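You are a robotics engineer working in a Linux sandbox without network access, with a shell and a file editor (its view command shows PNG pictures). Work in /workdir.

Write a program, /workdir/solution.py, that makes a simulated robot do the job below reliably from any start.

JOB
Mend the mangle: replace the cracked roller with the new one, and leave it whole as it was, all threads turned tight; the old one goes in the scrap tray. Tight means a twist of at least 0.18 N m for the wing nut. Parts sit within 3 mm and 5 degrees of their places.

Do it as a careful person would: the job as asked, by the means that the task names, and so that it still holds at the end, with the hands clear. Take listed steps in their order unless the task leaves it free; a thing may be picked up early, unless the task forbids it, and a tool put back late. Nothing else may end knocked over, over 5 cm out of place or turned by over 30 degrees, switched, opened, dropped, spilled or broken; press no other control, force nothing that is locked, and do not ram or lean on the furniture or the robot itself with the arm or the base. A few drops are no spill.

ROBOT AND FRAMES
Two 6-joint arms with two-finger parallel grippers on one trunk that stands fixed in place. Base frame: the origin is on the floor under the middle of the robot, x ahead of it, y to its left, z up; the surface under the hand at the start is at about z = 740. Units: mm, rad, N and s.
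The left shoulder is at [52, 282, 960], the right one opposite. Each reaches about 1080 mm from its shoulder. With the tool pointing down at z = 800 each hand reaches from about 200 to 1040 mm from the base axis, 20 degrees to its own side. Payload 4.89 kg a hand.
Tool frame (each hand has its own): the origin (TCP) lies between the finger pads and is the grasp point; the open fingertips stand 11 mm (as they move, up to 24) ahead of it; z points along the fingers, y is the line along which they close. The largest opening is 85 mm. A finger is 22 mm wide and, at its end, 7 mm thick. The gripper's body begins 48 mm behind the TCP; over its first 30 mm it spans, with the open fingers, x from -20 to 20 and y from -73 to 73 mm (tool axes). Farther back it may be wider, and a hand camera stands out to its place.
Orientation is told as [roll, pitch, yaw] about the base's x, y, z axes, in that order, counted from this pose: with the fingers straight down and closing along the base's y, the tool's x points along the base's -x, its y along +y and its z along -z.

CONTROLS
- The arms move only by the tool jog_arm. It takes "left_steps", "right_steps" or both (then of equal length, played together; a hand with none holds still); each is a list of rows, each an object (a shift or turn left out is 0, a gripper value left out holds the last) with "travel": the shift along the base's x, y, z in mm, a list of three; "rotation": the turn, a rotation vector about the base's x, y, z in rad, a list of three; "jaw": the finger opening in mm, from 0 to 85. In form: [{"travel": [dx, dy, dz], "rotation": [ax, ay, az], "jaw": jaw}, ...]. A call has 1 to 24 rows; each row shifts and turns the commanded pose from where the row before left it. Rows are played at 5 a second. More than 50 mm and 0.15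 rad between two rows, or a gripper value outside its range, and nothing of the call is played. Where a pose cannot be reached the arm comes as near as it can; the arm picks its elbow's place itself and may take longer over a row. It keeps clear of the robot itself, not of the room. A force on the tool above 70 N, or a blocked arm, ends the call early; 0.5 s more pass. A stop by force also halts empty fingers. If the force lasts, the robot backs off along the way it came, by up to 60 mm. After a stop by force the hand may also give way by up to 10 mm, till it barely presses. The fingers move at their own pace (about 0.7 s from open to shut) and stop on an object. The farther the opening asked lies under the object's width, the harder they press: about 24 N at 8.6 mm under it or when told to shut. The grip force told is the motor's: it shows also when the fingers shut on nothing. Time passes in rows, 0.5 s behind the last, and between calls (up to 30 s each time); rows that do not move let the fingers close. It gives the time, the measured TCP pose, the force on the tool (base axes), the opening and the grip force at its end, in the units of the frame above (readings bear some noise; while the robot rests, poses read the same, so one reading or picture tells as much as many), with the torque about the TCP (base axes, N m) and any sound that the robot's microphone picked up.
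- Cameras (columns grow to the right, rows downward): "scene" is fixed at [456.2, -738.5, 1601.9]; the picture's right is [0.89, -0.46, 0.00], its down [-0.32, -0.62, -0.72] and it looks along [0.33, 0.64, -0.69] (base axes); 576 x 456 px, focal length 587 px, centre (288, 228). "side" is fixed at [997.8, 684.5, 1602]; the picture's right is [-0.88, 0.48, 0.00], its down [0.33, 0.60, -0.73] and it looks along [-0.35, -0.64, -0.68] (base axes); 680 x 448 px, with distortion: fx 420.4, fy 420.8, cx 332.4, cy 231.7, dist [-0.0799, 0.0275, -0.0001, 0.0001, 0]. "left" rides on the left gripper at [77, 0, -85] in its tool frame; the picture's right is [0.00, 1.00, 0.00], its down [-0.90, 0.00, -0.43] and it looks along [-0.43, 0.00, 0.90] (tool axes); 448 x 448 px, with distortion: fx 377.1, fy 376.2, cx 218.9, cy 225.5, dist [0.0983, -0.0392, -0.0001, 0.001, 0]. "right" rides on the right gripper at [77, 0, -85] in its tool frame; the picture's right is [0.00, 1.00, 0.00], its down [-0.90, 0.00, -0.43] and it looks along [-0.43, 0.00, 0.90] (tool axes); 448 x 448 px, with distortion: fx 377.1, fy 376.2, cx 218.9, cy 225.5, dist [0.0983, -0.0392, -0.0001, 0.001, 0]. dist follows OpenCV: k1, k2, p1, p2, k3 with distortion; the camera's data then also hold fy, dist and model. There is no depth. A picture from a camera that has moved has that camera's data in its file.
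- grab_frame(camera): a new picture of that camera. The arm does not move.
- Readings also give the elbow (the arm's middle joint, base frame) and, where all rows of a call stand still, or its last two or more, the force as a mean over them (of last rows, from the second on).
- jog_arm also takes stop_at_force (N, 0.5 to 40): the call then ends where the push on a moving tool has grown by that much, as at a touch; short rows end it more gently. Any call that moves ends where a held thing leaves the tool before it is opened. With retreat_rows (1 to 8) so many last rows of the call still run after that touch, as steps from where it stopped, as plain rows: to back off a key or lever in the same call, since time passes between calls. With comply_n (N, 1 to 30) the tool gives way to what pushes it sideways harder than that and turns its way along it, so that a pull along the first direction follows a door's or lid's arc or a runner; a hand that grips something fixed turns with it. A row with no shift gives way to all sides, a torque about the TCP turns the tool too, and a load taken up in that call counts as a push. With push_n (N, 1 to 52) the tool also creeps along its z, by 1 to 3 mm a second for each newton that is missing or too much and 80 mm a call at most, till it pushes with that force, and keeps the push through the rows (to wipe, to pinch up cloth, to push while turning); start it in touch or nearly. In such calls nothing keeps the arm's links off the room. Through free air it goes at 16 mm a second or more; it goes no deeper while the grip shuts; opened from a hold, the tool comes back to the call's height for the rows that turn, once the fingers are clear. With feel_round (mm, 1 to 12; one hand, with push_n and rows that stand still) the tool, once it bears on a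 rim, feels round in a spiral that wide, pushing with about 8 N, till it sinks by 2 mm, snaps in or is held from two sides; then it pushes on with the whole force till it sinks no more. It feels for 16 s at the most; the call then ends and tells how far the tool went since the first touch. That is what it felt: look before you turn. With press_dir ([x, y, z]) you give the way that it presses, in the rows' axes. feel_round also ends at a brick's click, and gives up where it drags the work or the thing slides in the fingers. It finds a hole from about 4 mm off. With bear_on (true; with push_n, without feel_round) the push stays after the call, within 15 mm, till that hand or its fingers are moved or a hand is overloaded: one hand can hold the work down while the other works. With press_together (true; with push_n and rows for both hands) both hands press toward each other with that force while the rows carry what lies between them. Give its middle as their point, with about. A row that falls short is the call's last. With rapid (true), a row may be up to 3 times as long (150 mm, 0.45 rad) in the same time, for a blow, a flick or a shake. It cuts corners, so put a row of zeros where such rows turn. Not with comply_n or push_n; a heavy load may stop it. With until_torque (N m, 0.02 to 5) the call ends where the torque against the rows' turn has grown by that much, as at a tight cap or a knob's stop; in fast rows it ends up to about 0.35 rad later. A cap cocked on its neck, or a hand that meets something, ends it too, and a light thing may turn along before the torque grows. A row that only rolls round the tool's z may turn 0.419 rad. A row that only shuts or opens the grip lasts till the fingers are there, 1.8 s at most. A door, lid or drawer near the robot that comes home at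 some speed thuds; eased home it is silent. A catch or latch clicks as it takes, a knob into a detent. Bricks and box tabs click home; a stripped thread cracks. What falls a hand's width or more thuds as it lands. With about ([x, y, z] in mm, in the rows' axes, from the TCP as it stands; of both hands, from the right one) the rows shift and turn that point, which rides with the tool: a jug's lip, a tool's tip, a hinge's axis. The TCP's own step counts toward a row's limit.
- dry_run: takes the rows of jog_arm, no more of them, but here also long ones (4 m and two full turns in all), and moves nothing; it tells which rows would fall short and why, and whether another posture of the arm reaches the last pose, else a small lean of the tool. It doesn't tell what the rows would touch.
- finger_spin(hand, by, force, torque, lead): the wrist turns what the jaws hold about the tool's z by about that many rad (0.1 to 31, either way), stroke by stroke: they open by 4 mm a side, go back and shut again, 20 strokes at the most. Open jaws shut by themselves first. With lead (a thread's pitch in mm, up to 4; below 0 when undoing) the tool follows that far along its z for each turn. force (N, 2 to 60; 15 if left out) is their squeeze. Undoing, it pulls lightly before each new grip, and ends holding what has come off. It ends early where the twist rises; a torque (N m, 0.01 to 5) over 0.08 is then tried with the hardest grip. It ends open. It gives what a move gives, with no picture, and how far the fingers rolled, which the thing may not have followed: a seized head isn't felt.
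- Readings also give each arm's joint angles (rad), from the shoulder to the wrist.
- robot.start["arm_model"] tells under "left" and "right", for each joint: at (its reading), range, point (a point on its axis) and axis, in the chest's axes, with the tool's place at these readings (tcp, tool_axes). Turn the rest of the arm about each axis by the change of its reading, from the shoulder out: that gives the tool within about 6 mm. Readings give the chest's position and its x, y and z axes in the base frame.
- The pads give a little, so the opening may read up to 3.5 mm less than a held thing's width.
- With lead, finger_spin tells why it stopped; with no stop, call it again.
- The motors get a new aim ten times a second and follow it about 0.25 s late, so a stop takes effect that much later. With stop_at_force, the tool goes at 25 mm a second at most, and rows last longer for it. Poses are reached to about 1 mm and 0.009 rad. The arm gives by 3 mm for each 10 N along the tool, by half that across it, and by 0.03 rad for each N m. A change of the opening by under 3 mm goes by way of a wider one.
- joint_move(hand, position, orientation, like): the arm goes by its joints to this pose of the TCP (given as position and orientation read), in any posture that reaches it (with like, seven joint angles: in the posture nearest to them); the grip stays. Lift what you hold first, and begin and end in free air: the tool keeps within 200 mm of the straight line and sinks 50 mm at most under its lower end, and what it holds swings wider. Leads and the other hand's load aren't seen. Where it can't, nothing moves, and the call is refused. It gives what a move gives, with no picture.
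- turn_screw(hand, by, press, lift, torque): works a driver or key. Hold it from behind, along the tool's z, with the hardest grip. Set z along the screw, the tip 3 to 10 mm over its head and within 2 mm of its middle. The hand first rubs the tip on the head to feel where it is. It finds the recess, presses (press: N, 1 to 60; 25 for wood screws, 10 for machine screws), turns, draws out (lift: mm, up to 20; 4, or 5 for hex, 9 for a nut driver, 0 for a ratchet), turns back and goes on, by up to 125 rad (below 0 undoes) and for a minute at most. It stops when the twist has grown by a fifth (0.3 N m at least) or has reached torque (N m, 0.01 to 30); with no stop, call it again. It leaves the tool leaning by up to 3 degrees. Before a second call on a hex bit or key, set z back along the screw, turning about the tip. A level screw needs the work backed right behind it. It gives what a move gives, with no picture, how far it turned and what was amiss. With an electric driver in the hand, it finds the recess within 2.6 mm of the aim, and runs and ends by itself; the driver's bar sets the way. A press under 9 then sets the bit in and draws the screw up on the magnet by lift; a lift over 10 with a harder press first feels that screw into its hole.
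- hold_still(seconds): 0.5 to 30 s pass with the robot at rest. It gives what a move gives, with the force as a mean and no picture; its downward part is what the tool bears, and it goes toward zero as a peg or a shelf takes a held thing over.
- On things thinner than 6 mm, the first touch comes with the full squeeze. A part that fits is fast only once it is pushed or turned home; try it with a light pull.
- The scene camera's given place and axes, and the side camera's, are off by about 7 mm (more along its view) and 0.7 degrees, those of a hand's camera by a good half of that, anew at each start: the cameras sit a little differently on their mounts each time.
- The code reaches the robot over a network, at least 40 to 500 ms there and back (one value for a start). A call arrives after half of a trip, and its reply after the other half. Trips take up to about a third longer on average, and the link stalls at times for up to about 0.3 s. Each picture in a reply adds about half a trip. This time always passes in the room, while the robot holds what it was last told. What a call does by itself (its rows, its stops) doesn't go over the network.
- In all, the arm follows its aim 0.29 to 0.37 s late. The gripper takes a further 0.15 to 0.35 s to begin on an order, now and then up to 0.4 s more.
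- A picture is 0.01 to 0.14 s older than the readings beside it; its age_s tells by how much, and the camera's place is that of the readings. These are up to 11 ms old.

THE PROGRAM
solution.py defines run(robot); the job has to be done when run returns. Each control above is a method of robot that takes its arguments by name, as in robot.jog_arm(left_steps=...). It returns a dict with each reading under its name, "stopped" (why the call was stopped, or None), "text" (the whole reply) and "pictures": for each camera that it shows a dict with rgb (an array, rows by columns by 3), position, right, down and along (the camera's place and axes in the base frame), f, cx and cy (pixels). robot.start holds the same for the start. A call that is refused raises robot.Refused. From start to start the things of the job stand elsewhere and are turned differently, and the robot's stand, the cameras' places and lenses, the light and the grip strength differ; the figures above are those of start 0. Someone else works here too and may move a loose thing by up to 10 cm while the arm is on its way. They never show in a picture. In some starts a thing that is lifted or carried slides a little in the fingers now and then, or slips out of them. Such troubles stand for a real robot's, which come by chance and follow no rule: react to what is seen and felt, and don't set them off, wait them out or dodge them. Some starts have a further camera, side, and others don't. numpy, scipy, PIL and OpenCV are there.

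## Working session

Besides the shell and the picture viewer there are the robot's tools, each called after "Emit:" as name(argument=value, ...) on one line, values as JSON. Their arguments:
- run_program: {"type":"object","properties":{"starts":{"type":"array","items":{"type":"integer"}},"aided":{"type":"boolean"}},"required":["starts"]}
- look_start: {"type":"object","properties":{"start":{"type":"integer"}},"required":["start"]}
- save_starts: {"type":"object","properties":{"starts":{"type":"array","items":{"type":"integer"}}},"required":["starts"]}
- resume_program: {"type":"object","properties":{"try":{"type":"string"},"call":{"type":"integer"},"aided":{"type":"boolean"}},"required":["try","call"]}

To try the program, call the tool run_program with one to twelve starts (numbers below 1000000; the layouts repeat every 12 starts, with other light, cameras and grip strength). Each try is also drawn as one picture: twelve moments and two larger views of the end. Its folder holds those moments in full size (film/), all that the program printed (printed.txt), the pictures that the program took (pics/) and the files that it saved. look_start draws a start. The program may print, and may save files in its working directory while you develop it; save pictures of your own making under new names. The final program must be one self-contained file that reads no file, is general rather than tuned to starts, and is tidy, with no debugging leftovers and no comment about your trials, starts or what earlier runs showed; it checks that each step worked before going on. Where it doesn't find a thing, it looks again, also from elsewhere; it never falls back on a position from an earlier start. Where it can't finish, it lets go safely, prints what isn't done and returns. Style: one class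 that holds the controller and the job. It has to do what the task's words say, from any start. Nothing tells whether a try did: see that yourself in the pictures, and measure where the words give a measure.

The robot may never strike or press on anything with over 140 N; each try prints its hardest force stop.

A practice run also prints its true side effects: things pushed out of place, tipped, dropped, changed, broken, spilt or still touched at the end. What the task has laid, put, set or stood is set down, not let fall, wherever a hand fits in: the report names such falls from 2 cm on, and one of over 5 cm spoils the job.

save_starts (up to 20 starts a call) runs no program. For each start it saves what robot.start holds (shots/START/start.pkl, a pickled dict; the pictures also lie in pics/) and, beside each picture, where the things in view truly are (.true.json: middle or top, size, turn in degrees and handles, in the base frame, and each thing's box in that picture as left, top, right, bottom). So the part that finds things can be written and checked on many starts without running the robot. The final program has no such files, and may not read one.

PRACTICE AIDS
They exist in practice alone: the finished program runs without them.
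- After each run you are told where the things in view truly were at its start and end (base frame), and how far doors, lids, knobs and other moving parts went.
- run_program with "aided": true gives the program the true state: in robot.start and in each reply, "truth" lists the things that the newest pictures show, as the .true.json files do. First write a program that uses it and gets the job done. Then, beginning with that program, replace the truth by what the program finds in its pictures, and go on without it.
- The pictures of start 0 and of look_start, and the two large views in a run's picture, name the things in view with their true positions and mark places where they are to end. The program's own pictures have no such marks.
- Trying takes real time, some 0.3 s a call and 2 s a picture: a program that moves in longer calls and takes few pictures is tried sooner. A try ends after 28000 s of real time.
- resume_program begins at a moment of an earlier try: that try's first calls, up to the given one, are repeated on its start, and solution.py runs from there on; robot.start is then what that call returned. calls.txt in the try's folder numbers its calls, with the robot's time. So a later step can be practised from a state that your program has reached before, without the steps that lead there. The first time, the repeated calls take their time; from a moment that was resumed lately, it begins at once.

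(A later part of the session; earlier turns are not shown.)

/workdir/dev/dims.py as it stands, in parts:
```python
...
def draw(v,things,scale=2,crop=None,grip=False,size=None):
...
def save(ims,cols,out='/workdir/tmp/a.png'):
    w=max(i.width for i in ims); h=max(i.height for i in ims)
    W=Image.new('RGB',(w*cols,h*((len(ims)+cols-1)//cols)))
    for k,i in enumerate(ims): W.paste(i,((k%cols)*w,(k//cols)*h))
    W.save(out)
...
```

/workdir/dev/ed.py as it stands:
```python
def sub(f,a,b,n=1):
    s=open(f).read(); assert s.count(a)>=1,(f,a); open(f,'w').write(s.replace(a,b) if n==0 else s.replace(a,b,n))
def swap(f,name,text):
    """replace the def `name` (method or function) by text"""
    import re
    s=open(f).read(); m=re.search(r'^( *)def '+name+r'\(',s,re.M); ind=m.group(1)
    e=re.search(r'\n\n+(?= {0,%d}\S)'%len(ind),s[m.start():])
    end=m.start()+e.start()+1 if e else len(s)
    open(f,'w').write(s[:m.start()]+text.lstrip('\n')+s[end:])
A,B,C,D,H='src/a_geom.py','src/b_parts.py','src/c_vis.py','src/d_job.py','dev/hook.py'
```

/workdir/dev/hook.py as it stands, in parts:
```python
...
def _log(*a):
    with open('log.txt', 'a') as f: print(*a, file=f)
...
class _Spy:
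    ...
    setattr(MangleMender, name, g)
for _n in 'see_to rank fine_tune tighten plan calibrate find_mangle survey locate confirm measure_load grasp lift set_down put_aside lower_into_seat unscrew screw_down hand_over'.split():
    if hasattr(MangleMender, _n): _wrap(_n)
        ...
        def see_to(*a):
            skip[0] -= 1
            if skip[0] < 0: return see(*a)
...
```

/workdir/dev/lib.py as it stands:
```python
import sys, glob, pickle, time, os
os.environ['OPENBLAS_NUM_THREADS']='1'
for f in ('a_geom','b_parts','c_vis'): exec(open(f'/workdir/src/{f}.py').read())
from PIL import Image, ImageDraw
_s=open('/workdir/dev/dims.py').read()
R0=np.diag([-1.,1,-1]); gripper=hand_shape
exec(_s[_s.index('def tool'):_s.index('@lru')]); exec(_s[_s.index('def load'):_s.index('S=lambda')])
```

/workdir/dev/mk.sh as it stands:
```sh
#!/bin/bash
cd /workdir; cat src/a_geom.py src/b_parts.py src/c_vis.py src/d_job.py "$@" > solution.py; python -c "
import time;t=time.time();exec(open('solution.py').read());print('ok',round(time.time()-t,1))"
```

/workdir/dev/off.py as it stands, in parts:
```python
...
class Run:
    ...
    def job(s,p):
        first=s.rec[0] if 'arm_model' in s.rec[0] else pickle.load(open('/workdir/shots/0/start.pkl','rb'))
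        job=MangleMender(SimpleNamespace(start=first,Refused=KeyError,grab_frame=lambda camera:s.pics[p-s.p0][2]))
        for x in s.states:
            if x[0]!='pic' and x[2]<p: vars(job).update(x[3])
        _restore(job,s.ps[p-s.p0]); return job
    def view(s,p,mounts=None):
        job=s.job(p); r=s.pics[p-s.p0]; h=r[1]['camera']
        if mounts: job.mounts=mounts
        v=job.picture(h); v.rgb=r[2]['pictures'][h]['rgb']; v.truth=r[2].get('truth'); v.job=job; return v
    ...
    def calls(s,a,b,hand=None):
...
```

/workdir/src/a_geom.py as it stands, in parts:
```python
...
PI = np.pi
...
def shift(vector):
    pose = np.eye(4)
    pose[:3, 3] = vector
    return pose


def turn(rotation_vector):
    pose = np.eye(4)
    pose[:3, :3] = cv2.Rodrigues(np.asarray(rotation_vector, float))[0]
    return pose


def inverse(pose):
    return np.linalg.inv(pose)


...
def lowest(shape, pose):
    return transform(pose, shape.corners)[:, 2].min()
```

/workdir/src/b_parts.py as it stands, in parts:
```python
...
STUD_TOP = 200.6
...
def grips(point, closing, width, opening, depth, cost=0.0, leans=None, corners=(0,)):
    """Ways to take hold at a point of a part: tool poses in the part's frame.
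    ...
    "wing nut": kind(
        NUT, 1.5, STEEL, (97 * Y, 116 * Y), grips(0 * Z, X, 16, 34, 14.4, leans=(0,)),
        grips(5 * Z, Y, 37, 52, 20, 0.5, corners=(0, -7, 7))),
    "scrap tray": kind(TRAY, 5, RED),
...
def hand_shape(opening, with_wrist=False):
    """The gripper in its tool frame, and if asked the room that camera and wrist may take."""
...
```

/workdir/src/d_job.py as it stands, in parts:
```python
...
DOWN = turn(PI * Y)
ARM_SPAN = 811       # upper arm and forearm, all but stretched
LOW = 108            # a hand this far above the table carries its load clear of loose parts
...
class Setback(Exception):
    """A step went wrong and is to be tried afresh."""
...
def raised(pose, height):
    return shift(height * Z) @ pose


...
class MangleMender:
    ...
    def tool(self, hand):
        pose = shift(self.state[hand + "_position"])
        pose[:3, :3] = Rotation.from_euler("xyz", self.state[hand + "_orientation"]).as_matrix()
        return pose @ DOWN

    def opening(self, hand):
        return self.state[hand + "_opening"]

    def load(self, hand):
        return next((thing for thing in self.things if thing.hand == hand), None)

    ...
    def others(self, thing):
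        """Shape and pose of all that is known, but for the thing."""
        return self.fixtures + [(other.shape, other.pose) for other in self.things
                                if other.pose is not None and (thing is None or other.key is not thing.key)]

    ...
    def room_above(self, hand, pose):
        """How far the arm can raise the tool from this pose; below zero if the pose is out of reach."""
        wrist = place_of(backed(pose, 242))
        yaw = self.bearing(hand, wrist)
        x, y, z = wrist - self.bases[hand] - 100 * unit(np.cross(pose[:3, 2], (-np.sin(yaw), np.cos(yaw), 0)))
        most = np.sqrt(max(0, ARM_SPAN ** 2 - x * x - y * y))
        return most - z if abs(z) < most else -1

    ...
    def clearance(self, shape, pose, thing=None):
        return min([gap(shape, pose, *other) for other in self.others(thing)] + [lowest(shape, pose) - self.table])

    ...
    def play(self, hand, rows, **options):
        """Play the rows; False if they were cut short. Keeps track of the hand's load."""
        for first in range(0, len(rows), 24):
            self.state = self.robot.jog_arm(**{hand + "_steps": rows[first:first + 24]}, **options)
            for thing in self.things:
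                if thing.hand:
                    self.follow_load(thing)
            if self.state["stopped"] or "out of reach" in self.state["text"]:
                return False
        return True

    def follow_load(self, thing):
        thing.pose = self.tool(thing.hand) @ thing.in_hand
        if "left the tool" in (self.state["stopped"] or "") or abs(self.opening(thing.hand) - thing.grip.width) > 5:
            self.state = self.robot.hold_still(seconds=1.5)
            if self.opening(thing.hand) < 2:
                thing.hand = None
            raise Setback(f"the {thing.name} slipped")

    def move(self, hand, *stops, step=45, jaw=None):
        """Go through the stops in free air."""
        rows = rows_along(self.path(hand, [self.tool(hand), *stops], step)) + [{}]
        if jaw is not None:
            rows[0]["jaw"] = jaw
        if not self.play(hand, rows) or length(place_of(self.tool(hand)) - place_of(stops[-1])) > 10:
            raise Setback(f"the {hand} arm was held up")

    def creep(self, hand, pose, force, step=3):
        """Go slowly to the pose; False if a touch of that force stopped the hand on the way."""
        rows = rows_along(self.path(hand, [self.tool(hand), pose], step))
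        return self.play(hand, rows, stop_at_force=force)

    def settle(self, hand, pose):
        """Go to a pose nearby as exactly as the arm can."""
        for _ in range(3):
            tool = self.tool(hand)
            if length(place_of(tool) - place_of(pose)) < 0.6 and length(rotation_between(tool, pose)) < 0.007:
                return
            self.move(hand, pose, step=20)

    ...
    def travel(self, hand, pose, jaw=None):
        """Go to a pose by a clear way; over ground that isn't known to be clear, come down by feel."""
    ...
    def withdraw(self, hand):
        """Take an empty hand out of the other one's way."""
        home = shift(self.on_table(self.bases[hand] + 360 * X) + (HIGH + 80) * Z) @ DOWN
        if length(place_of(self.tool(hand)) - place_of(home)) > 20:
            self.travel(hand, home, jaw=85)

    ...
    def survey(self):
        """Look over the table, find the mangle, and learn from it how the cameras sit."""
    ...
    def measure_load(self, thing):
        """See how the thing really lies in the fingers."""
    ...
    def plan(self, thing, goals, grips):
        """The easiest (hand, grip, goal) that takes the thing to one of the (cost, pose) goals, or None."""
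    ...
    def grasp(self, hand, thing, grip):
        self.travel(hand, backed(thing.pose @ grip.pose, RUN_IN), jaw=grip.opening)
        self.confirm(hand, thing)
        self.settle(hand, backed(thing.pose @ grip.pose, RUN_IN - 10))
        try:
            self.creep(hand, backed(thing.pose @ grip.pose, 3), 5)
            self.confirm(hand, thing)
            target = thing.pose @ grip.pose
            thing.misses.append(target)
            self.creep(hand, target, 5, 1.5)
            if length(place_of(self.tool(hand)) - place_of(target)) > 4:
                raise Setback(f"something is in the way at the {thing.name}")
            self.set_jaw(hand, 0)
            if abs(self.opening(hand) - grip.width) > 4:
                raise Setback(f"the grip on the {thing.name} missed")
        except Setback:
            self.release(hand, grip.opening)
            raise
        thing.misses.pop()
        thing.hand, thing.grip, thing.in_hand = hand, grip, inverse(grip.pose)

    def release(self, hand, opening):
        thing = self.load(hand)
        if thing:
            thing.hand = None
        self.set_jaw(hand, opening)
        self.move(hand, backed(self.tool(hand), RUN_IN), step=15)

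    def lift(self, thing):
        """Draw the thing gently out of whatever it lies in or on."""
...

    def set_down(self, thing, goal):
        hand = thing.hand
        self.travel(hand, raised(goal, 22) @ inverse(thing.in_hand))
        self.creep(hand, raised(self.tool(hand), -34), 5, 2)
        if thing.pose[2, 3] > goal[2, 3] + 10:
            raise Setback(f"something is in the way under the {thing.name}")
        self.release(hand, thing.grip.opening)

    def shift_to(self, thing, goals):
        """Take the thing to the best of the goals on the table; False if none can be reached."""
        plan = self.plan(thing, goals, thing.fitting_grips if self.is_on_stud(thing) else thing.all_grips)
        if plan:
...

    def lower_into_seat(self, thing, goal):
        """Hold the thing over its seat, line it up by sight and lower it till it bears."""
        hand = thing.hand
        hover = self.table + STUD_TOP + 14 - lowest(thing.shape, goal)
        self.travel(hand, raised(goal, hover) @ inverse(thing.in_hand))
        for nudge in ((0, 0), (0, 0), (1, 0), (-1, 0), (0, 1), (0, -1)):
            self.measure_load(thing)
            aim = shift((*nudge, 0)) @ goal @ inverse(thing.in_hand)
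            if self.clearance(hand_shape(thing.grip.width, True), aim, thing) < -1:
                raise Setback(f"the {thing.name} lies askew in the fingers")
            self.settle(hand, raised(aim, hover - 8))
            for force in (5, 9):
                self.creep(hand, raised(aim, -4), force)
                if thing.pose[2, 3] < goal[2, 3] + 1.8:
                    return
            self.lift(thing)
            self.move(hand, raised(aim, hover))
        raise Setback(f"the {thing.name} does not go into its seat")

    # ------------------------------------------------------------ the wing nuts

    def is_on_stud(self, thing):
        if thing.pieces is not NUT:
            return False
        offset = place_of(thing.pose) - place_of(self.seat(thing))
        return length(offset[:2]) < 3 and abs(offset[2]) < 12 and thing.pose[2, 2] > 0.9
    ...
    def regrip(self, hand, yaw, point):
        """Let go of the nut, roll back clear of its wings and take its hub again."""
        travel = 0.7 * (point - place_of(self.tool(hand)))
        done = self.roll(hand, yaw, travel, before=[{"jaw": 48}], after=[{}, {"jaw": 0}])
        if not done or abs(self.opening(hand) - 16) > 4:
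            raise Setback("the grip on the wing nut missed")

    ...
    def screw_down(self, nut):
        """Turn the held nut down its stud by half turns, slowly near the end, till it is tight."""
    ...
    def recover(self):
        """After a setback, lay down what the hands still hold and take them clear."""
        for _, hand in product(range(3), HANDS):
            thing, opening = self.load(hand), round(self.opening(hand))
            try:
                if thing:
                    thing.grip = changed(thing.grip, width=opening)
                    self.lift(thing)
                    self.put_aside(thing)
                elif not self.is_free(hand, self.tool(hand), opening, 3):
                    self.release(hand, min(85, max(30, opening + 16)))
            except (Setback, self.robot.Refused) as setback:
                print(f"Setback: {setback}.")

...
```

```bash
cd /workdir; for s in 33 24; do grep "FEEL\|SETB\|Error\|fine_tune\|calibrate\|REFUS" runs/019_start$s/log.txt | cut -c1-330; grep "measure_load" runs/019_start$s/log.txt | sed 's/.*err//; s/true.*//' | tr -d '\n'; echo; done
```

```text
    88s c51 p14 cpu6 calibrate  [744.0, 149.8, 739.3] yaw89.9 tilt0.0 [0.71, 0.77, 0.81, 0.84, 0.85, 0.82, 0.83, 0.77]
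    125s c65 p18 cpu11 fine_tune  [744.0, 149.9, 739.3] yaw90.0 tilt0.0 [0.81, 0.84, 0.85, 0.82, 0.83, 0.77, 0.48, 0.08]
FEEL wing nut (0, 0) plain [-0.3  0.  -0.3]
FEEL wing nut (0.7, 0) plain [ 0.2 -0.1  0.3]
FEEL wing nut (0, -1.2) plain [ 0.2 -0.8  1.3]
FEEL wing nut (-1.7, 0.5) plain [-1.6  0.7  0.7]
FEEL wing nut (0, 0) plain [ 0.4 -0.5  7.8] felt [ 1.7  2.6 -1.9] 6s F[0.3, 0.9, 0.1] rot[-0.01 -0.    0.  ] stopped in row 4 (left hand): it sank and bears again, or is held from two sides; the commanded pose is now the measured one ['the left tool went since the first touch: [1.3, 3.3, -9.7]']
  SETBACK 554s c226 p39 cpu55 measure_load wing nut the wing nut is not well in the fingers
FEEL top bar (2, 0) plain [ 2.6  0.1 26.3] felt [ 0.4 -0.2  0.2] 6s F[-1.9, 0.3, 1.9] rot[ 0.03  0.03 -0.  ] stopped in row 4 (left hand): it sank and bears again, or is held from two sides; the commanded pose is now the measured one ['the left tool went since the first touch: [-1.9, -0.6, -26.0]']
FEEL top bar (0, 2) plain [-0.7  1.6  0.6]
FEEL top bar (-3.5, 0) plain [-3.7 -0.3 26.3] felt [-1.   1.3  0.1] 7s F[1.8, -1.6, -0.9] rot[0.03 0.01 0.  ] stopped in row 4 (left hand): it sank and bears again, or is held from two sides; the commanded pose is now the measured one ['the left tool went since the first touch: [3.0, 0.9, -26.1]']
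FEEL top bar (0, -3.5) plain [-0.1 -3.6 26.1] felt [-1.3  0.8 -0.1] 9s F[-0.4, -0.6, 1.6] rot[ 0.04  0.01 -0.  ] stopped in row 4 (left hand): it sank and bears again, or is held from two sides; the commanded pose is now the measured one ['the left tool went since the first touch: [-0.6, 3.6, -26.3]']
  SETBACK 700s c295 p52 cpu61 set_down top bar the left arm was held up
  SETBACK 705s c297 p52 cpu61 plan top bar the right arm was held up
FEEL leaf spring (2, 0) plain [ 1.1 -0.7 -0.8]
FEEL leaf spring (0, 2) plain [-0.9  1.7  0.2]
FEEL leaf spring (-3.5, 0) plain [-1.3  0.3 14.4] felt [-0.2 -2.2 -2. ] 21s F[9.2, -0.7, 2.0] rot[0.   0.01 0.06] None ['the left tool went since the first touch: [1.5, -2.9, -2.9]']
FEEL leaf spring (0, -3.5) plain [ 0.3 -2.3  0.2]
FEEL bearing block (2, 0) plain [ 0.6  0.  21.2] felt [ 0.3 -0.3 -0.9] 9s F[0.9, -0.5, -0.2] rot[ 0.   -0.01  0.  ] stopped in row 4 (left hand): it sank and bears again, or is held from two sides; the commanded pose is now the measured one ['the left tool went since the first touch: [-0.5, -0.1, 0.0]']
FEEL bearing block (0, 2) plain [0.5 0.9 1.2]
FEEL bearing block (-3.5, 0) plain [-1.4  0.3 56.7] felt [ 0.1  0.1 -1.1] 8s F[-0.7, 1.0, 0.4] rot[0.   0.06 0.  ] stopped in row 4 (left hand): it sank and bears again, or is held from two sides; the commanded pose is now the measured one ['the left tool went since the first touch: [3.8, -0.5, -58.0]']
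FEEL bearing block (0, -3.5) plain [ 0.4 -0.7 20.8] felt [ 0.7 -0.5 -1.1] 5s F[0.9, 0.0, 0.7] rot[-0.02 -0.    0.  ] stopped in row 4 (left hand): it sank and bears again, or is held from two sides; the commanded pose is now the measured one ['the left tool went since the first touch: [0.0, 0.8, -17.9]']
FEEL cracked roller (2, 0) plain [ 0.4 -0.2 65.9] felt [ 0.1  0.1 -0.4] 8s F[-0.4, 0.4, -2.7] rot[0.01 0.   0.  ] stopped in row 4 (left hand): it sank and bears again, or is held from two sides; the commanded pose is now the measured one ['the left tool went since the first touch: [-0.5, -0.1, -63.9]']
FEEL cracked roller (0, 2) plain [0.3 1.4 0.1]
FEEL cracked roller (-3.5, 0) plain [-2.3  0.1 71.9] felt [-0.3 -0.2 -0.1] 9s F[2.8, 0.9, 2.7] rot[-0.01  0.05  0.  ] None ['the left tool went since the first touch: [2.5, 0.0, -71.8]']
FEEL cracked roller (0, -3.5) plain [-0.2 -2.  34.5] felt [ 0.3 -1.6 -0.1] 10s F[-0.6, -0.2, 3.2] rot[ 0.15  0.   -0.01] None ['the left tool went since the first touch: [0.3, -1.1, -34.2]']
  SETBACK 1233s c521 p93 cpu75 set_down cracked roller the left arm was held up
 [-0.2, 0.2, -1.0]  [-0.3, 0.2, -1.1]  [-0.4, -0.2, -0.6]  [-1.4, -0.8, -1.1]  [-0.6, -3.1, -3.0]  [0.4, -4.6, 3.1]   SETBACK 554s c226 p39 cpu55 measure_load wing nut the wing nut is not well in the fingers [0.4, -0.1, -0.8]  [-0.1, 0.8, -0.4]  [0.1, -0.0, -0.5]  [0.3, 0.9, -0.9]  [-0.1, -0.4, -1.6]  [-0.2, -0.1, 0.0]  [0.6, -0.6, 0.1]  [-0.1, -0.5, -0.3]  [0.6, 0.1, -0.7]  [0.8, -0.3, -1.1]  [0.8, -0.2, -1.0]  [0.0, -0.1, -1.0]  [-0.4, -0.1, -1.1]  [0.4, 0.1, -0.5]  [0.4, -0.7, -0.5]  [0.2, -0.9, -0.2] 
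    67s c50 p14 cpu20 calibrate  [744.1, 0.1, 739.3] yaw90.0 tilt0.0 [0.76, 0.78, 0.86, 0.85, 0.74, 0.81, 0.84, 0.56]
    113s c64 p18 cpu26 fine_tune  [744.1, 0.0, 739.4] yaw90.0 tilt0.0 [0.86, 0.85, 0.74, 0.81, 0.84, 0.56, 0.44, 0.13]
FEEL wing nut (0, 0) plain [-0.4  0.3 -0.1]
FEEL wing nut (0.7, 0) plain [-0.5 -0.3  0.4]
FEEL wing nut (0, -1.2) plain [ 0.4 -1.1  8.1] felt [ 0.2 -4.6  4.4] 8s F[0.6, 0.6, 0.4] rot[ 0.    0.01 -0.  ] stopped in row 4 (right hand): it sank and bears again, or is held from two sides; the commanded pose is now the measured one ['the right tool went since the first touch: [-0.3, -3.6, -3.3]']
FEEL wing nut (-1.7, 0.5) plain [-1.2  1.   3.6] felt [6.8 2.3 3.5] 8s F[-0.4, 1.4, 1.2] rot[ 0.01 -0.    0.01] stopped in row 4 (right hand): it sank and bears again, or is held from two sides; the commanded pose is now the measured one ['the right tool went since the first touch: [7.9, 1.2, 0.0]']
FEEL wing nut (1.5, 2) plain [2.  2.2 8.8] felt [-1.6  6.3  4. ] 10s F[0.3, 1.0, 1.1] rot[-0.01 -0.   -0.02] stopped in row 4 (right hand): it sank and bears again, or is held from two sides; the commanded pose is now the measured one ['the right tool went since the first touch: [-3.2, 4.2, -5.0]']
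  SETBACK 353s c163 p31 cpu66 set_down wing nut something is in the way under the wing nut
FEEL wing nut (0, 0) plain [0.1 0.  5.8] felt [ 2.5  2.  -3.3] 5s F[0.2, 0.5, 0.5] rot[0. 0. 0.] stopped in row 4 (left hand): it sank and bears again, or is held from two sides; the commanded pose is now the measured one ['the left tool went since the first touch: [2.6, 1.7, -9.0]']
FEEL wing nut (0.7, 0) plain [ 0.7  0.2 -1.9]
FEEL wing nut (0, -1.2) plain [-0.1 -1.  -2.9]
FEEL wing nut (-1.7, 0.5) plain [-2.  -0.9 -2. ]
FEEL wing nut (1.5, 2) plain [ 1.6  1.7 -4. ]
FEEL top bar (2, 0) plain [ 2.  -0.9 26.3] felt [ 1.2 -0.5 14. ] 5s F[-0.2, -0.7, 0.8] rot[-0.    0.01 -0.01] stopped in row 4 (left hand): it sank and bears again, or is held from two sides; the commanded pose is now the measured one ['the left tool went since the first touch: [0.1, 0.5, -5.3]']
FEEL top bar (0, 2) plain [-0.   1.2  0.4]
FEEL top bar (-3.5, 0) plain [-3.3  0.1 26.3] felt [-0.9  0.9  0.2] 7s F[0.0, -1.0, 0.3] rot[ 0.05  0.01 -0.  ] stopped in row 4 (left hand): it sank and bears again, or is held from two sides; the commanded pose is now the measured one ['the left tool went since the first touch: [2.6, 0.1, -26.0]']
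FEEL top bar (0, -3.5) plain [ 0.2 -4.  26.2] felt [ 0.1 -1.   0.1] 6s F[-1.1, 0.3, 1.9] rot[-0.05  0.   -0.  ] stopped in row 4 (left hand): it sank and bears again, or is held from two sides; the commanded pose is now the measured one ['the left tool went since the first touch: [0.0, 3.7, -26.2]']
FEEL leaf spring (2, 0) plain [ 0.8 -0.3 -0.2]
FEEL leaf spring (0, 2) plain [-0.   2.3  0. ]
FEEL leaf spring (-3.5, 0) plain [-1.5  0.1 10.2] felt [ 0.9 -1.6 -1.7] 19s F[-5.5, 3.1, 7.0] rot[ 0.    0.03 -0.  ] None ['the left tool went since the first touch: [3.3, -1.9, -1.6]']
FEEL leaf spring (0, -3.5) plain [-0.4 -4.7 14.2] felt [-1.  -0.7 -1.1] 6s F[-0.1, 0.8, 1.3] rot[ 0.1  -0.    0.01] stopped in row 4 (left hand): it sank and bears again, or is held from two sides; the commanded pose is now the measured one ['the left tool went since the first touch: [-1.0, 1.8, -15.2]']
FEEL bearing block (2, 0) plain [ 0.6 -0.7 -0.8]
FEEL bearing block (0, 2) plain [ 0.1  0.6 -0.8]
FEEL bearing block (-3.5, 0) plain [-0.7  0.2 41.9] felt [ 0.3  0.3 14.8] 5s F[-0.1, 0.0, -0.2] rot[ 0.01  0.06 -0.  ] stopped in row 4 (left hand): it sank and bears again, or is held from two sides; the commanded pose is now the measured one ['the left tool went since the first touch: [2.6, -0.5, -23.7]']
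FEEL bearing block (0, -3.5) plain [ 0.4 -3.8 48.4] felt [ 0.2 -0.5 -1.1] 9s F[0.1, -0.6, 0.6] rot[0.   0.   0.01] stopped in row 4 (left hand): it sank and bears again, or is held from two sides; the commanded pose is now the measured one ['the left tool went since the first touch: [0.3, 3.1, -49.5]']
FEEL cracked roller (2, 0) plain [ 1.3  0.5 60.1] felt [-0.4  0.9  0.3] 9s F[0.2, -1.1, -2.3] rot[ 0.1  -0.01 -0.01] None ['the right tool went since the first touch: [-1.9, -0.6, -59.6]']
FEEL cracked roller (0, 2) plain [-0.3  1.1  7.1] felt [-0.2 -0.3  0.1] 4s F[0.6, 0.0, -1.8] rot[-0.04  0.    0.02] stopped in row 4 (right hand): it sank and bears again, or is held from two sides; the commanded pose is now the measured one ['the right tool went since the first touch: [0.1, -1.0, -7.0]']
FEEL cracked roller (-3.5, 0) plain [-2.7 -0.1 72.2] felt [-0.7 -0.5 -0. ] 9s F[0.8, 0.7, 2.2] rot[-0.01  0.02  0.  ] None ['the right tool went since the first touch: [2.4, 0.0, -72.3]']
FEEL cracked roller (0, -3.5) plain [ 0.2 -2.1 39.3] felt [-0.  -0.7 -0.1] 9s F[0.3, -0.3, -1.8] rot[ 0.15 -0.    0.  ] stopped in row 4 (right hand): it sank and bears again, or is held from two sides; the commanded pose is now the measured one ['the right tool went since the first touch: [-0.3, -0.1, -37.1]']
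  SETBACK 1134s c566 p100 cpu103 set_down cracked roller something is in the way under the cracked roller
  SETBACK 1138s c568 p100 cpu103 lift cracked roller the cracked roller slipped
 [-0.8, 0.4, -0.7]  [-0.6, -0.2, -0.1]  [0.0, -3.4, 3.4]  [1.0, -12.1, 10.9]  [-1.1, -10.5, 3.1]  [-1.2, -6.2, 1.7]  [-3.9, -16.1, 4.6]  [-2.6, -6.9, -7.1]  [0.7, 5.5, -6.6]  [3.3, 14.4, -14.9]  [-0.3, 0.3, -1.0]  [-0.1, 0.3, -0.2]  [-0.1, 0.5, -0.7]  [-0.5, -0.1, -0.7]  [-0.5, 0.3, -0.0]  [-0.1, -0.1, -0.5]  [-0.1, 0.0, -0.2]  [0.2, -0.4, -0.0]  [0.4, 0.2, -0.5]  [-0.0, -0.0, -1.2]  [0.8, 0.0, -1.7]  [0.0, 0.1, -0.9]  [-0.6, -0.3, 0.2]  [-0.5, -0.6, -0.2]  [-0.1, -0.1, 0.2]  [-0.4, 0.1, -0.5] 
```

```bash
cd /workdir
dev/lg 019_start33 "held up" 2 0 4; dev/lg 019_start24 "in the way under the cracked" 0 5;  python - <<'E'
exec(open('/workdir/dev/off.py').read())
R=Run('019_start33')
for n,r in enumerate(R.rec):
    if n and r[0]=='jog_arm' and 'out of reach' in r[2]['text']:
        h='left' if 'left_steps' in r[1] else 'right'; print(n,len(r[1][h+'_steps']),[l for l in r[2]['text'].split('\n') if 'out of reach' in l],r[2][h+'_joint angles'])
ims=[]
for p in (36,37): v=R.view(p); ims.append(draw(v,v.job.others(None),3,crop=(np.array([726,262,960.]),35),size=330))
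R=Run('019_start24')
for p in (28,29): v=R.view(p); ims.append(draw(v,v.job.others(None),3,crop=(np.array([762,-112,960.]),35),size=330))
save(ims,4); R.calls(565,568,'right')
E
```

```text
697s c294 p52 lift top bar [743.3, 150.8, 962.6] yaw90.0 tilt2.6 
SHORT 295 left [575.6, 104.8, 991.9]
SETBACK 700s c295 p52 set_down top bar the left arm was held up
701s c296 p52 lift top bar [573.3, 105.8, 982.2] yaw93.8 tilt8.0 
SETBACK 705s c297 p52 plan top bar the right arm was held up
--
1230s c520 p93 lift cracked roller [744.3, 148.9, 951.4] yaw88.7 tilt8.1 
SHORT 521 left [666.2, 68.4, 991.3]
SETBACK 1233s c521 p93 set_down cracked roller the left arm was held up
SETBACK 1134s c566 p100 set_down cracked roller something is in the way under the cracked roller
SETBACK 1138s c568 p100 lift cracked roller the cracked roller slipped
rank p101 1 [(0.75, [700, -403, 761], 11)]
rank p102 2 [(0.77, [701, -403, 760], 5), (0.77, [701, -403, 760], 4), (0.77, [701, -403, 760], 7)]
1154s c577 p102 locate cracked roller [700.7, -403.4, 760.4] yaw90.2 tilt0.0 err [-0.3, -0.4, 0.4] true yaw-90.0 tilt15 sup 0.13
END 1153.8 577 102 104.945928676
156 4 ['right hand out of reach, approached as far as the arm can: row 2 (row 2: joint 3 at its end (1 is at the shoulder); short by 3.0 mm and 0.052 rad)'] [0.545, 1.248, 0.0, 0.024, 1.115, 1.988, -1.253]
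295 19 ['left hand out of reach, approached as far as the arm can: row 9 (row 9: the arm would meet the other arm; short by 17.0 mm and 0.0 rad)'] [0.316, 0.34, 0.0, 1.532, 1.759, 1.548, -1.197]
521 24 ['left hand out of reach, approached as far as the arm can: row 7 (row 7: the arm would meet the other arm; short by 24.0 mm and 0.0 rad)'] [0.361, 0.541, 0.0, 1.258, 1.761, 1.653, -1.218]
565 r 2 [0.0, 0.0, -26.3] {}  [700.3, -400.0, 793.2] [0.002, -0.058, 1.574] 40.6 [0.0, -0.3, -4.5] 0.02 
566 r 17 [0.0, 0.0, -34.0] {'stop_': 5} row 5  [700.9, -400.1, 790.4] [0.004, -0.056, 1.574] 37.1 [-0.2, 0.1, 2.4] -0.03 
567 r 2 [0.0, 0.0, 8.0] {'stop_': 12} row 2  [701.0, -401.0, 805.3] [0.007, -0.053, 1.572] 0.2 [-2.3, 0.4, 14.0] -0.03 
568 r 0 0.0 {'secon': 1.5}  [700.8, -401.0, 805.3] [0.0, -0.052, 1.573] 0.2 [-3.5, 1.5, 14.4] 0.04 
```

View /workdir/tmp/a.png

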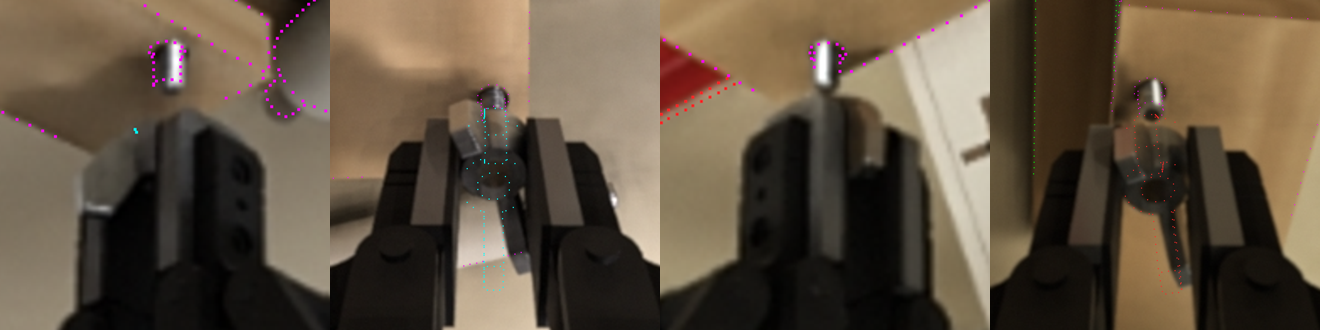

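```bash
cd /workdir; python - <<'E'
exec(open('dev/ed.py').read())
sub(D,"ARM_SPAN = 811","ARM_SPAN = 806")
sub(B,"grips(0 * Z, X, 16, 34, 14.4, leans=(0,)),","grips(6 * Z, X, 4, 26, 21.3, leans=(0,)),")
sub(B,"grips(5 * Z, Y, 37, 52, 20, 0.5, corners=(0, -7, 7))),","grips(5 * Z, Y, 37, 52, 20, 0.5, corners=(0, -7, 7)) + grips(-6 * Z, X, 16, 30, 19, 0.7)),")
swap(D,'follow_load','''
    def follow_load(self, thing):
        thing.pose = self.tool(thing.hand) @ thing.in_hand
        if "left the tool" in (self.state["stopped"] or "") or not self.is_gripping(thing.hand, thing.grip):
            self.state = self.robot.hold_still(seconds=1.5)
            if self.opening(thing.hand) < EMPTY:
                thing.hand = None
            raise Setback(f"the {thing.name} slipped")
''')
sub(D,'''    def load(self''','''    def is_gripping(self, hand, grip):
        return max(EMPTY, grip.width - 4.5) < self.opening(hand) < grip.width + 4.5

    def load(self''')
sub(D,"if abs(self.opening(hand) - grip.width) > 4:","if not self.is_gripping(hand, grip):")
sub(D,"TIGHT = ","EMPTY = 1.3          # fingers that shut farther than this hold nothing\nTIGHT = ")
sub(D,"take its hub again","take it again")
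sub(D,"if not done or abs(self.opening(hand) - 16) > 4:","if not done or not EMPTY < self.opening(hand) < 19:")
swap(D,'set_down','''
    def set_down(self, thing, goal):
        hand, aim = thing.hand, goal @ inverse(thing.in_hand)
        self.travel(hand, raised(aim, 22))
        for force in (5, 8, 8):
            self.creep(hand, raised(aim, -12), force, 2)
            if thing.pose[2, 3] < goal[2, 3] + 10:
                self.release(hand, thing.grip.opening)
                return
        raise Setback(f"something is in the way under the {thing.name}")
''')
swap(D,'lower_into_seat','''
    def lower_into_seat(self, thing, goal):
        """Hold the thing over its seat, line it up by sight and lower it; feel round for the way in if it catches."""
        hand = thing.hand
        hover = self.table + STUD_TOP + 14 - lowest(thing.shape, goal)
        self.travel(hand, raised(goal, hover) @ inverse(thing.in_hand))
        for _ in range(3):
            self.measure_load(thing)
            aim = goal @ inverse(thing.in_hand)
            if (self.clearance(hand_shape(thing.grip.width, True), aim, thing) < -1
                    or self.room_above(hand, aim) < hover):
                raise Setback(f"the {thing.name} lies askew in the fingers")
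            self.settle(hand, raised(aim, hover - 8))
            self.creep(hand, raised(aim, -4), 5)
            for attempt in range(4):
                if thing.pose[2, 3] < goal[2, 3] + 1.8:
                    return
                if attempt == 0:
                    self.creep(hand, raised(aim, -4), 7)
                elif attempt < 3:
                    self.play(hand, [{}] * 4, push_n=6, feel_round=4, press_dir=[0, 0, -1])
            self.lift(thing)
            self.move(hand, raised(aim, hover))
        raise Setback(f"the {thing.name} does not go into its seat")
''')
sub(D,'''                    self.release(hand, min(85, max(30, opening + 16)))
''','''                    self.release(hand, min(85, max(30, opening + 16)))
                self.withdraw(hand)
''')
E
cat > dev/x_feel.py <<'E'
def _extra(job):
    def mend():
        job.survey()
        for th in (job.nuts[1], job.nuts[0]):
            job.see_to(th, job.take_off, job.is_off)
            def step(th):
                hand, grip, seat = job.plan(th, [(0, raised(job.seat(th), 6) @ turn(q * PI / 2 * Z)) for q in range(4)], th.fitting_grips)
                job.grasp(hand, th, grip); job.lift(th)
                for off in ((0, 0), (.8, 0), (0, -1.2), (-1.7, .5), (1.5, 2), (0, 0)):
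                    hover = job.table + STUD_TOP + 14 - lowest(th.shape, seat)
                    job.travel(hand, raised(seat, hover) @ inverse(th.in_hand)); job.measure_load(th)
                    aim = shift((*off, 0)) @ seat @ inverse(th.in_hand)
                    job.settle(hand, raised(aim, hover - 8))
                    for f in (5, 7):
                        job.creep(hand, raised(aim, -4), f)
                        if th.pose[2, 3] < seat[2, 3] + 1.8: break
                    s = f'FEEL {th.name} {off} plain {np.round(th.pose[:3,3]-seat[:3,3],1)} op{job.opening(hand)}'
                    if th.pose[2, 3] > seat[2, 3] + 1.8:
                        t = job.state['clock']; job.play(hand, [{}] * 4, push_n=6, feel_round=4, press_dir=[0, 0, -1])
                        s += f' felt {np.round(th.pose[:3,3]-seat[:3,3],1)} {job.state["clock"]-t:.0f}s F{job.state[hand+"_wrist_force"]}'
                    _log(s); job.lift(th)
                job.lower_into_seat(th, seat); th.pose = seat; job.screw_down(th)
            job.see_to(th, step, job.is_seated)
    job.mend = mend
E
dev/mk.sh dev/hook.py dev/x_feel.py
```

```text
ok 0.7
```

Emit:
run_program(starts=[33,24], aided=true)

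```text
start 33: the program ran to its end; ended at 1066 s after 434 calls; force stops 0; side effects: none; picture: runs/020_start33/film.png
truly, at the start (base frame, mm): new roller middle [776.0, 452.0, 764.0], turned -166.0 degrees; bearing block middle [744.0, 262.0, 870.0], turned -90.0 degrees; bearing block middle [744.0, 38.0, 870.0], turned -90.0 degrees; leaf spring middle [744.0, 150.0, 902.0], turned -90.0 degrees; top bar middle [744.0, 150.0, 923.0], turned -90.0 degrees; wing nut middle [726.0, 262.0, 942.0], turned -90.0 degrees; wing nut middle [762.0, 38.0, 942.0], turned -90.0 degrees; cracked roller middle [744.0, 150.0, 843.0], turned -90.0 degrees; scrap top [874.0, -160.0, 744.0], turned -90.0 degrees
truly, at the end (base frame, mm): new roller middle [776.0, 452.0, 764.0], turned -166.0 degrees; bearing block middle [744.0, 262.0, 870.0], turned -90.0 degrees; bearing block middle [744.0, 38.0, 870.0], turned -90.0 degrees; top bar middle [744.0, 150.0, 923.0], turned -90.0 degrees; wing nut middle [726.0, 262.0, 942.0], turned 53.0 degrees; wing nut middle [762.0, 38.0, 942.0], turned -130.0 degrees; cracked roller middle [744.0, 150.0, 843.0], turned -90.0 degrees; scrap top [874.0, -160.0, 744.0], turned -90.0 degrees; mangle crank middle [744.0, 141.0, 798.0], turned to 0.0 degrees (shut 0.0, open 360.0); roller rest middle [883.0, 505.0, 757.0], turned -79.0 degrees
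truly, parts that move: mangle crank turns from 0 (shut) to 360 (open) degrees: 0 at the start, 0 to 0 on the way, 0 at the end

start 24: the program ran to its end; ended at 2472 s after 1692 calls; force stops 0; side effects: none; picture: runs/020_start24/film.png
truly, at the start (base frame, mm): new roller middle [727.0, 363.0, 765.0], turned 6.0 degrees; bearing block middle [744.0, 112.0, 870.0], turned -90.0 degrees; bearing block middle [744.0, -112.0, 870.0], turned -90.0 degrees; leaf spring middle [744.0, 0.0, 902.0], turned -90.0 degrees; top bar middle [744.0, 0.0, 923.0], turned -90.0 degrees; wing nut middle [726.0, 112.0, 942.0], turned -90.0 degrees; wing nut middle [762.0, -112.0, 942.0], turned -90.0 degrees; cracked roller middle [744.0, 0.0, 843.0], turned -90.0 degrees; scrap top [874.0, -310.0, 744.0], turned -90.0 degrees
truly, at the end (base frame, mm): new roller middle [727.0, 363.0, 765.0], turned 6.0 degrees; bearing block middle [744.0, -112.0, 870.0], turned -90.0 degrees; leaf spring middle [744.0, 0.0, 902.0], turned -90.0 degrees; top bar middle [744.0, 0.0, 923.0], turned -90.0 degrees; wing nut middle [726.0, 112.0, 942.0], turned -90.0 degrees; wing nut middle [762.0, -112.0, 948.0], turned -1.0 degrees; cracked roller middle [744.0, 0.0, 843.0], turned -90.0 degrees; scrap top [874.0, -310.0, 744.0], turned -90.0 degrees
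truly, parts that move: mangle crank turns from 0 (shut) to 360 (open) degrees: 0 at the start, 0 to 0 on the way, 0 at the end
Setback: the wing nut slipped.
Setback: the wing nut slipped.
Setback: the wing nut slipped.
Setback: the wing nut slipped.
Setback: the wing nut slipped.
Setback: the wing nut slipped.
Setback: the wing nut slipped.
Setback: the wing nut slipped.
Setback: the wing nut slipped.
Setback: the wing nut slipped.
Setback: the grip on the wing nut missed.
Setback: the grip on the wing nut missed.
Setback: the grip on the wing nut missed.
Setback: the grip on the wing nut missed.
Setback: the grip on the wing nut missed.
Setback: the grip on the wing nut missed.
Setback: the grip on the wing nut missed.
Setback: the grip on the wing nut missed.
Setback: the grip on the wing nut missed.
Setback: the grip on the wing nut missed.
Setback: the grip on the wing nut missed.
Setback: the grip on the wing nut missed.
Setback: the grip on the wing nut missed.
Setback: the grip on the wing nut missed.
CRASH
```

```bash
cd /workdir; for s in 33 24; do grep "FEEL\|SETB\|Error\|REFUS\|tighten\|SHORT" runs/020_start$s/log.txt | cut -c1-200 | head -30; grep "measure_load" runs/020_start$s/log.txt | sed 's/.*err//; s/true.*tilt/t/; s/sup.*//' | tr -d '\n'; echo; done
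```

```text
FEEL wing nut (0, 0) plain [-0.1 -0.2  0.6] op4.0
FEEL wing nut (0.8, 0) plain [-0.1 -0.2 -0.4] op4.0
FEEL wing nut (0, -1.2) plain [ 0.  -0.5  0.8] op4.0
FEEL wing nut (-1.7, 0.5) plain [-1.6  0.6  4.3] op4.0 felt [ 0.  -0.3  0.3] 8s F[-0.6, 0.5, 1.5]
FEEL wing nut (1.5, 2) plain [1.3 1.9 3.8] op4.0 felt [ 0.  -0.2 -0.1] 6s F[0.0, -0.4, 1.4]
FEEL wing nut (0, 0) plain [-0.  -0.2  0.1] op4.0
      tighten True [-0.04, 0.1, 0.47]
FEEL wing nut (0, 0) plain [ 0.1 -0.8  1. ] op3.9
FEEL wing nut (0.8, 0) plain [-0.1 -0.4  1.1] op3.9
FEEL wing nut (0, -1.2) plain [ 0.2 -0.4  1.1] op3.9
FEEL wing nut (-1.7, 0.5) plain [-1.   0.3  4.9] op3.9 felt [ 0.1 -0.7  1.4] 6s F[-0.2, -0.4, 0.3]
FEEL wing nut (1.5, 2) plain [1.5 2.  5. ] op3.9 felt [-0.1 -0.5  1. ] 9s F[0.3, 0.1, 0.4]
FEEL wing nut (0, 0) plain [ 0.1 -0.1  1. ] op3.9
      tighten True [-0.19, 0.11, 0.44]
 [-0.3, 0.1, -1.0] t1  [0.2, -0.2, -0.9] t1  [-0.2, -0.0, -1.2] t0  [-0.2, -0.2, -0.6] t0  [0.5, 0.1, -1.4] t0  [0.6, 0.5, -1.0] t0  [0.1, -0.3, -1.2] t0  [-0.0, -0.9, -0.2] t1  [0.0, 0.0, -0.0] t0  [0.5, -0.5, 0.1] t1  [-0.0, -0.6, 0.7] t1  [-0.2, -1.0, 0.2] t0  [0.6, -0.1, -0.4] t0  [0.0, -0.4, -0.4] t0 
  SETBACK 249s c106 p21 cpu41 lift wing nut the wing nut slipped
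  SETBACK 287s c127 p25 cpu46 unscrew wing nut the wing nut slipped
  SETBACK 326s c149 p29 cpu50 unscrew wing nut the wing nut slipped
  SETBACK 366s c172 p33 cpu55 unscrew wing nut the wing nut slipped
  SETBACK 407s c196 p37 cpu60 unscrew wing nut the wing nut slipped
  SETBACK 445s c218 p41 cpu64 unscrew wing nut the wing nut slipped
  SETBACK 484s c241 p45 cpu69 unscrew wing nut the wing nut slipped
  SETBACK 524s c264 p49 cpu73 unscrew wing nut the wing nut slipped
  SETBACK 562s c285 p53 cpu77 unscrew wing nut the wing nut slipped
  SETBACK 600s c307 p57 cpu81 unscrew wing nut the wing nut slipped
FEEL wing nut (0, 0) plain [ 0.4  0.1 -0.2] op4.2
FEEL wing nut (0.8, 0) plain [-0.1  0.1  0.1] op4.2
FEEL wing nut (0, -1.2) plain [ 0.3 -0.2  0.9] op4.2
FEEL wing nut (-1.7, 0.5) plain [-1.7  0.7  4.9] op4.2 felt [-0.2 -0.4  0.8] 8s F[-0.3, -0.2, 0.8]
FEEL wing nut (1.5, 2) plain [1.3 2.  4. ] op4.2 felt [ 0.1 -0.6  0. ] 7s F[-1.2, 0.5, 0.6]
FEEL wing nut (0, 0) plain [-0.2  0.4  3.6] op4.2 felt [ 0.3 -0.9 -0.5] 6s F[-0.5, -0.1, 0.5]
  SETBACK 786s c432 p80 cpu91 screw_down wing nut the grip on the wing nut missed
FEEL wing nut (0, 0) plain [ 0.1 -0.   0.3] op4.0
FEEL wing nut (0.8, 0) plain [ 0.1 -0.   0.7] op4.0
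FEEL wing nut (0, -1.2) plain [ 0.1 -0.4  0.7] op4.0
FEEL wing nut (-1.7, 0.5) plain [-0.1 -0.1  0.4] op4.0
FEEL wing nut (1.5, 2) plain [1.7 1.9 4.6] op4.0 felt [-0.2 -0.2  0.8] 8s F[-1.1, -0.2, 1.5]
FEEL wing nut (0, 0) plain [-0.2 -0.6  1. ] op4.0
  SETBACK 910s c530 p97 cpu94 screw_down wing nut the grip on the wing nut missed
FEEL wing nut (0, 0) plain [ 0.1 -0.1  0.1] op4.0
FEEL wing nut (0.8, 0) plain [0.4 0.3 0.2] op4.0
FEEL wing nut (0, -1.2) plain [ 0.6 -0.  -0.4] op4.0
FEEL wing nut (-1.7, 0.5) plain [-1.3  0.3  4. ] op4.0 felt [ 0.5 -0.5 -0. ] 8s F[-0.2, -0.3, 0.6]
FEEL wing nut (1.5, 2) plain [2.1 2.5 3.8] op4.0 felt [ 0.  -0.5 -0.2] 8s F[0.1, -0.2, 1.0]
FEEL wing nut (0, 0) plain [-0.3  0.4  3.5] op4.0 felt [ 0.4 -1.  -0.9] 8s F[0.5, -0.2, 1.2]
 [0.1, -0.0, -0.6] t1  [-0.2, -0.2, -0.0] t0  [-0.7, -0.3, 0.4] t1  [-0.5, -0.5, 0.4] t0  [0.5, -0.3, -0.2] t1  [0.9, -1.4, -0.6] t1  [0.4, -1.3, -0.7] t1  [-0.4, 0.5, 0.1] t0  [-0.5, 0.0, -0.1] t0  [-0.6, 0.0, 0.4] t0  [0.2, -0.3, -0.0] t0  [-0.1, -0.3, 0.0] t0  [-0.0, -0.3, 0.3] t1  [-0.0, -1.2, 0.2] t0  [0.3, -0.1, 0.3] t0  [-0.0, -0.1, 0.4] t1  [0.9, -0.2, -0.9] t0  [0.4, 0.0, -0.6] t0  [0.6, -0.3, -0.4] t1  [0.9, -1.2, -0.8] t1  [-0.3, -0.2, 0.3] t1  [0.5, -0.2, 0.5] t1  [-0.1, -0.1, 0.5] t0  [-0.2, -0.6, 0.2] t1  [0.3, -0.3, -0.4] t1  [0.5, -0.6, -0.4] t0  [0.1, -1.3, -0.5] t1  [-0.2, -1.3, -1.2] t0  [0.3, -0.3, -1.1] t0  [-0.4, -0.3, 0.8] t0  [-0.4, -0.2, 0.4] t0  [-0.3, -1.0, -0.5] t0  [0.8, -0.4, -0.4] t0  [-0.1, -1.0, -0.5] t0  [-0.6, -0.4, -0.2] t1  [0.1, -0.3, -0.6] t0  [-0.2, -0.1, 0.7] t0  [-0.3, -0.3, 0.8] t0  [-0.1, -0.4, 0.7] t0  [0.0, -0.1, -0.5] t1  [-0.2, -0.1, 0.1] t1  [-0.0, -0.5, -0.0] t1  [-0.1, 0.2, 0.3] t0  [-0.5, 0.3, 0.9] t0  [0.5, 0.2, 0.3] t0  [-0.3, -0.4, -0.3] t0  [0.2, -0.2, -0.2] t1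  [-0.2, -1.2, 0.2] t1  [0.1, -0.3, -0.9] t1  [0.3, -0.2, -0.2] t0  [-0.3, 0.2, 0.5] t0  [0.2, -0.4, -0.0] t0  [0.4, -0.3, 0.5] t0  [0.4, -0.5, 0.3] t0  [0.3, -0.2, 0.4] t1  [0.8, -0.3, 0.1] t0  [-0.8, -0.2, 0.0] t0  [-0.0, -0.1, 0.2] t0  [-0.5, -0.5, 0.0] t0  [0.1, -0.5, -0.6] t0  [0.2, -0.4, -0.4] t0  [0.4, -1.1, -0.6] t1  [0.6, -1.1, -1.2] t1  [0.2, 0.2, 0.7] t1  [0.2, -0.1, 0.7] t0  [-0.2, -0.1, 0.4] t0  [-0.0, -0.3, 0.5] t0  [-0.3, -0.1, 0.6] t1  [0.0, -0.3, -0.0] t1  [0.4, -0.5, -0.6] t0  [-0.4, 0.4, 0.2] t1  [0.4, -0.3, -0.8] t1  [0.0, 0.2, -0.2] t0  [0.4, -0.9, 0.1] t1  [0.5, -0.4, 0.0] t1  [0.6, -1.3, -0.9] t1  [0.2, -0.7, -1.2] t0  [-0.8, 0.1, 0.3] t0  [-0.0, 0.2, 0.4] t0  [-0.2, -0.2, 0.8] t0  [0.0, -0.3, 0.9] t0  [-0.6, -0.3, 0.5] t0  [-0.2, -0.4, 0.3] t0  [0.0, -0.4, -0.8] t0  [0.7, -0.2, -0.5] t0  [0.2, -0.3, 0.7] t1  [0.7, 0.1, -0.2] t1  [0.6, -0.3, -0.1] t1  [0.6, -1.2, -0.1] t1  [0.3, -1.1, -0.1] t1  [0.1, -0.1, 0.1] t0  [0.1, -1.0, -0.4] t0  [-0.0, 0.2, 0.5] t0  [0.5, -0.7, 0.2] t0  [0.1, -0.9, -0.3] t1  [-0.6, -0.6, 0.1] t1  [0.3, -0.1, -0.8] t1  [-0.2, 0.1, 0.2] t0 
```

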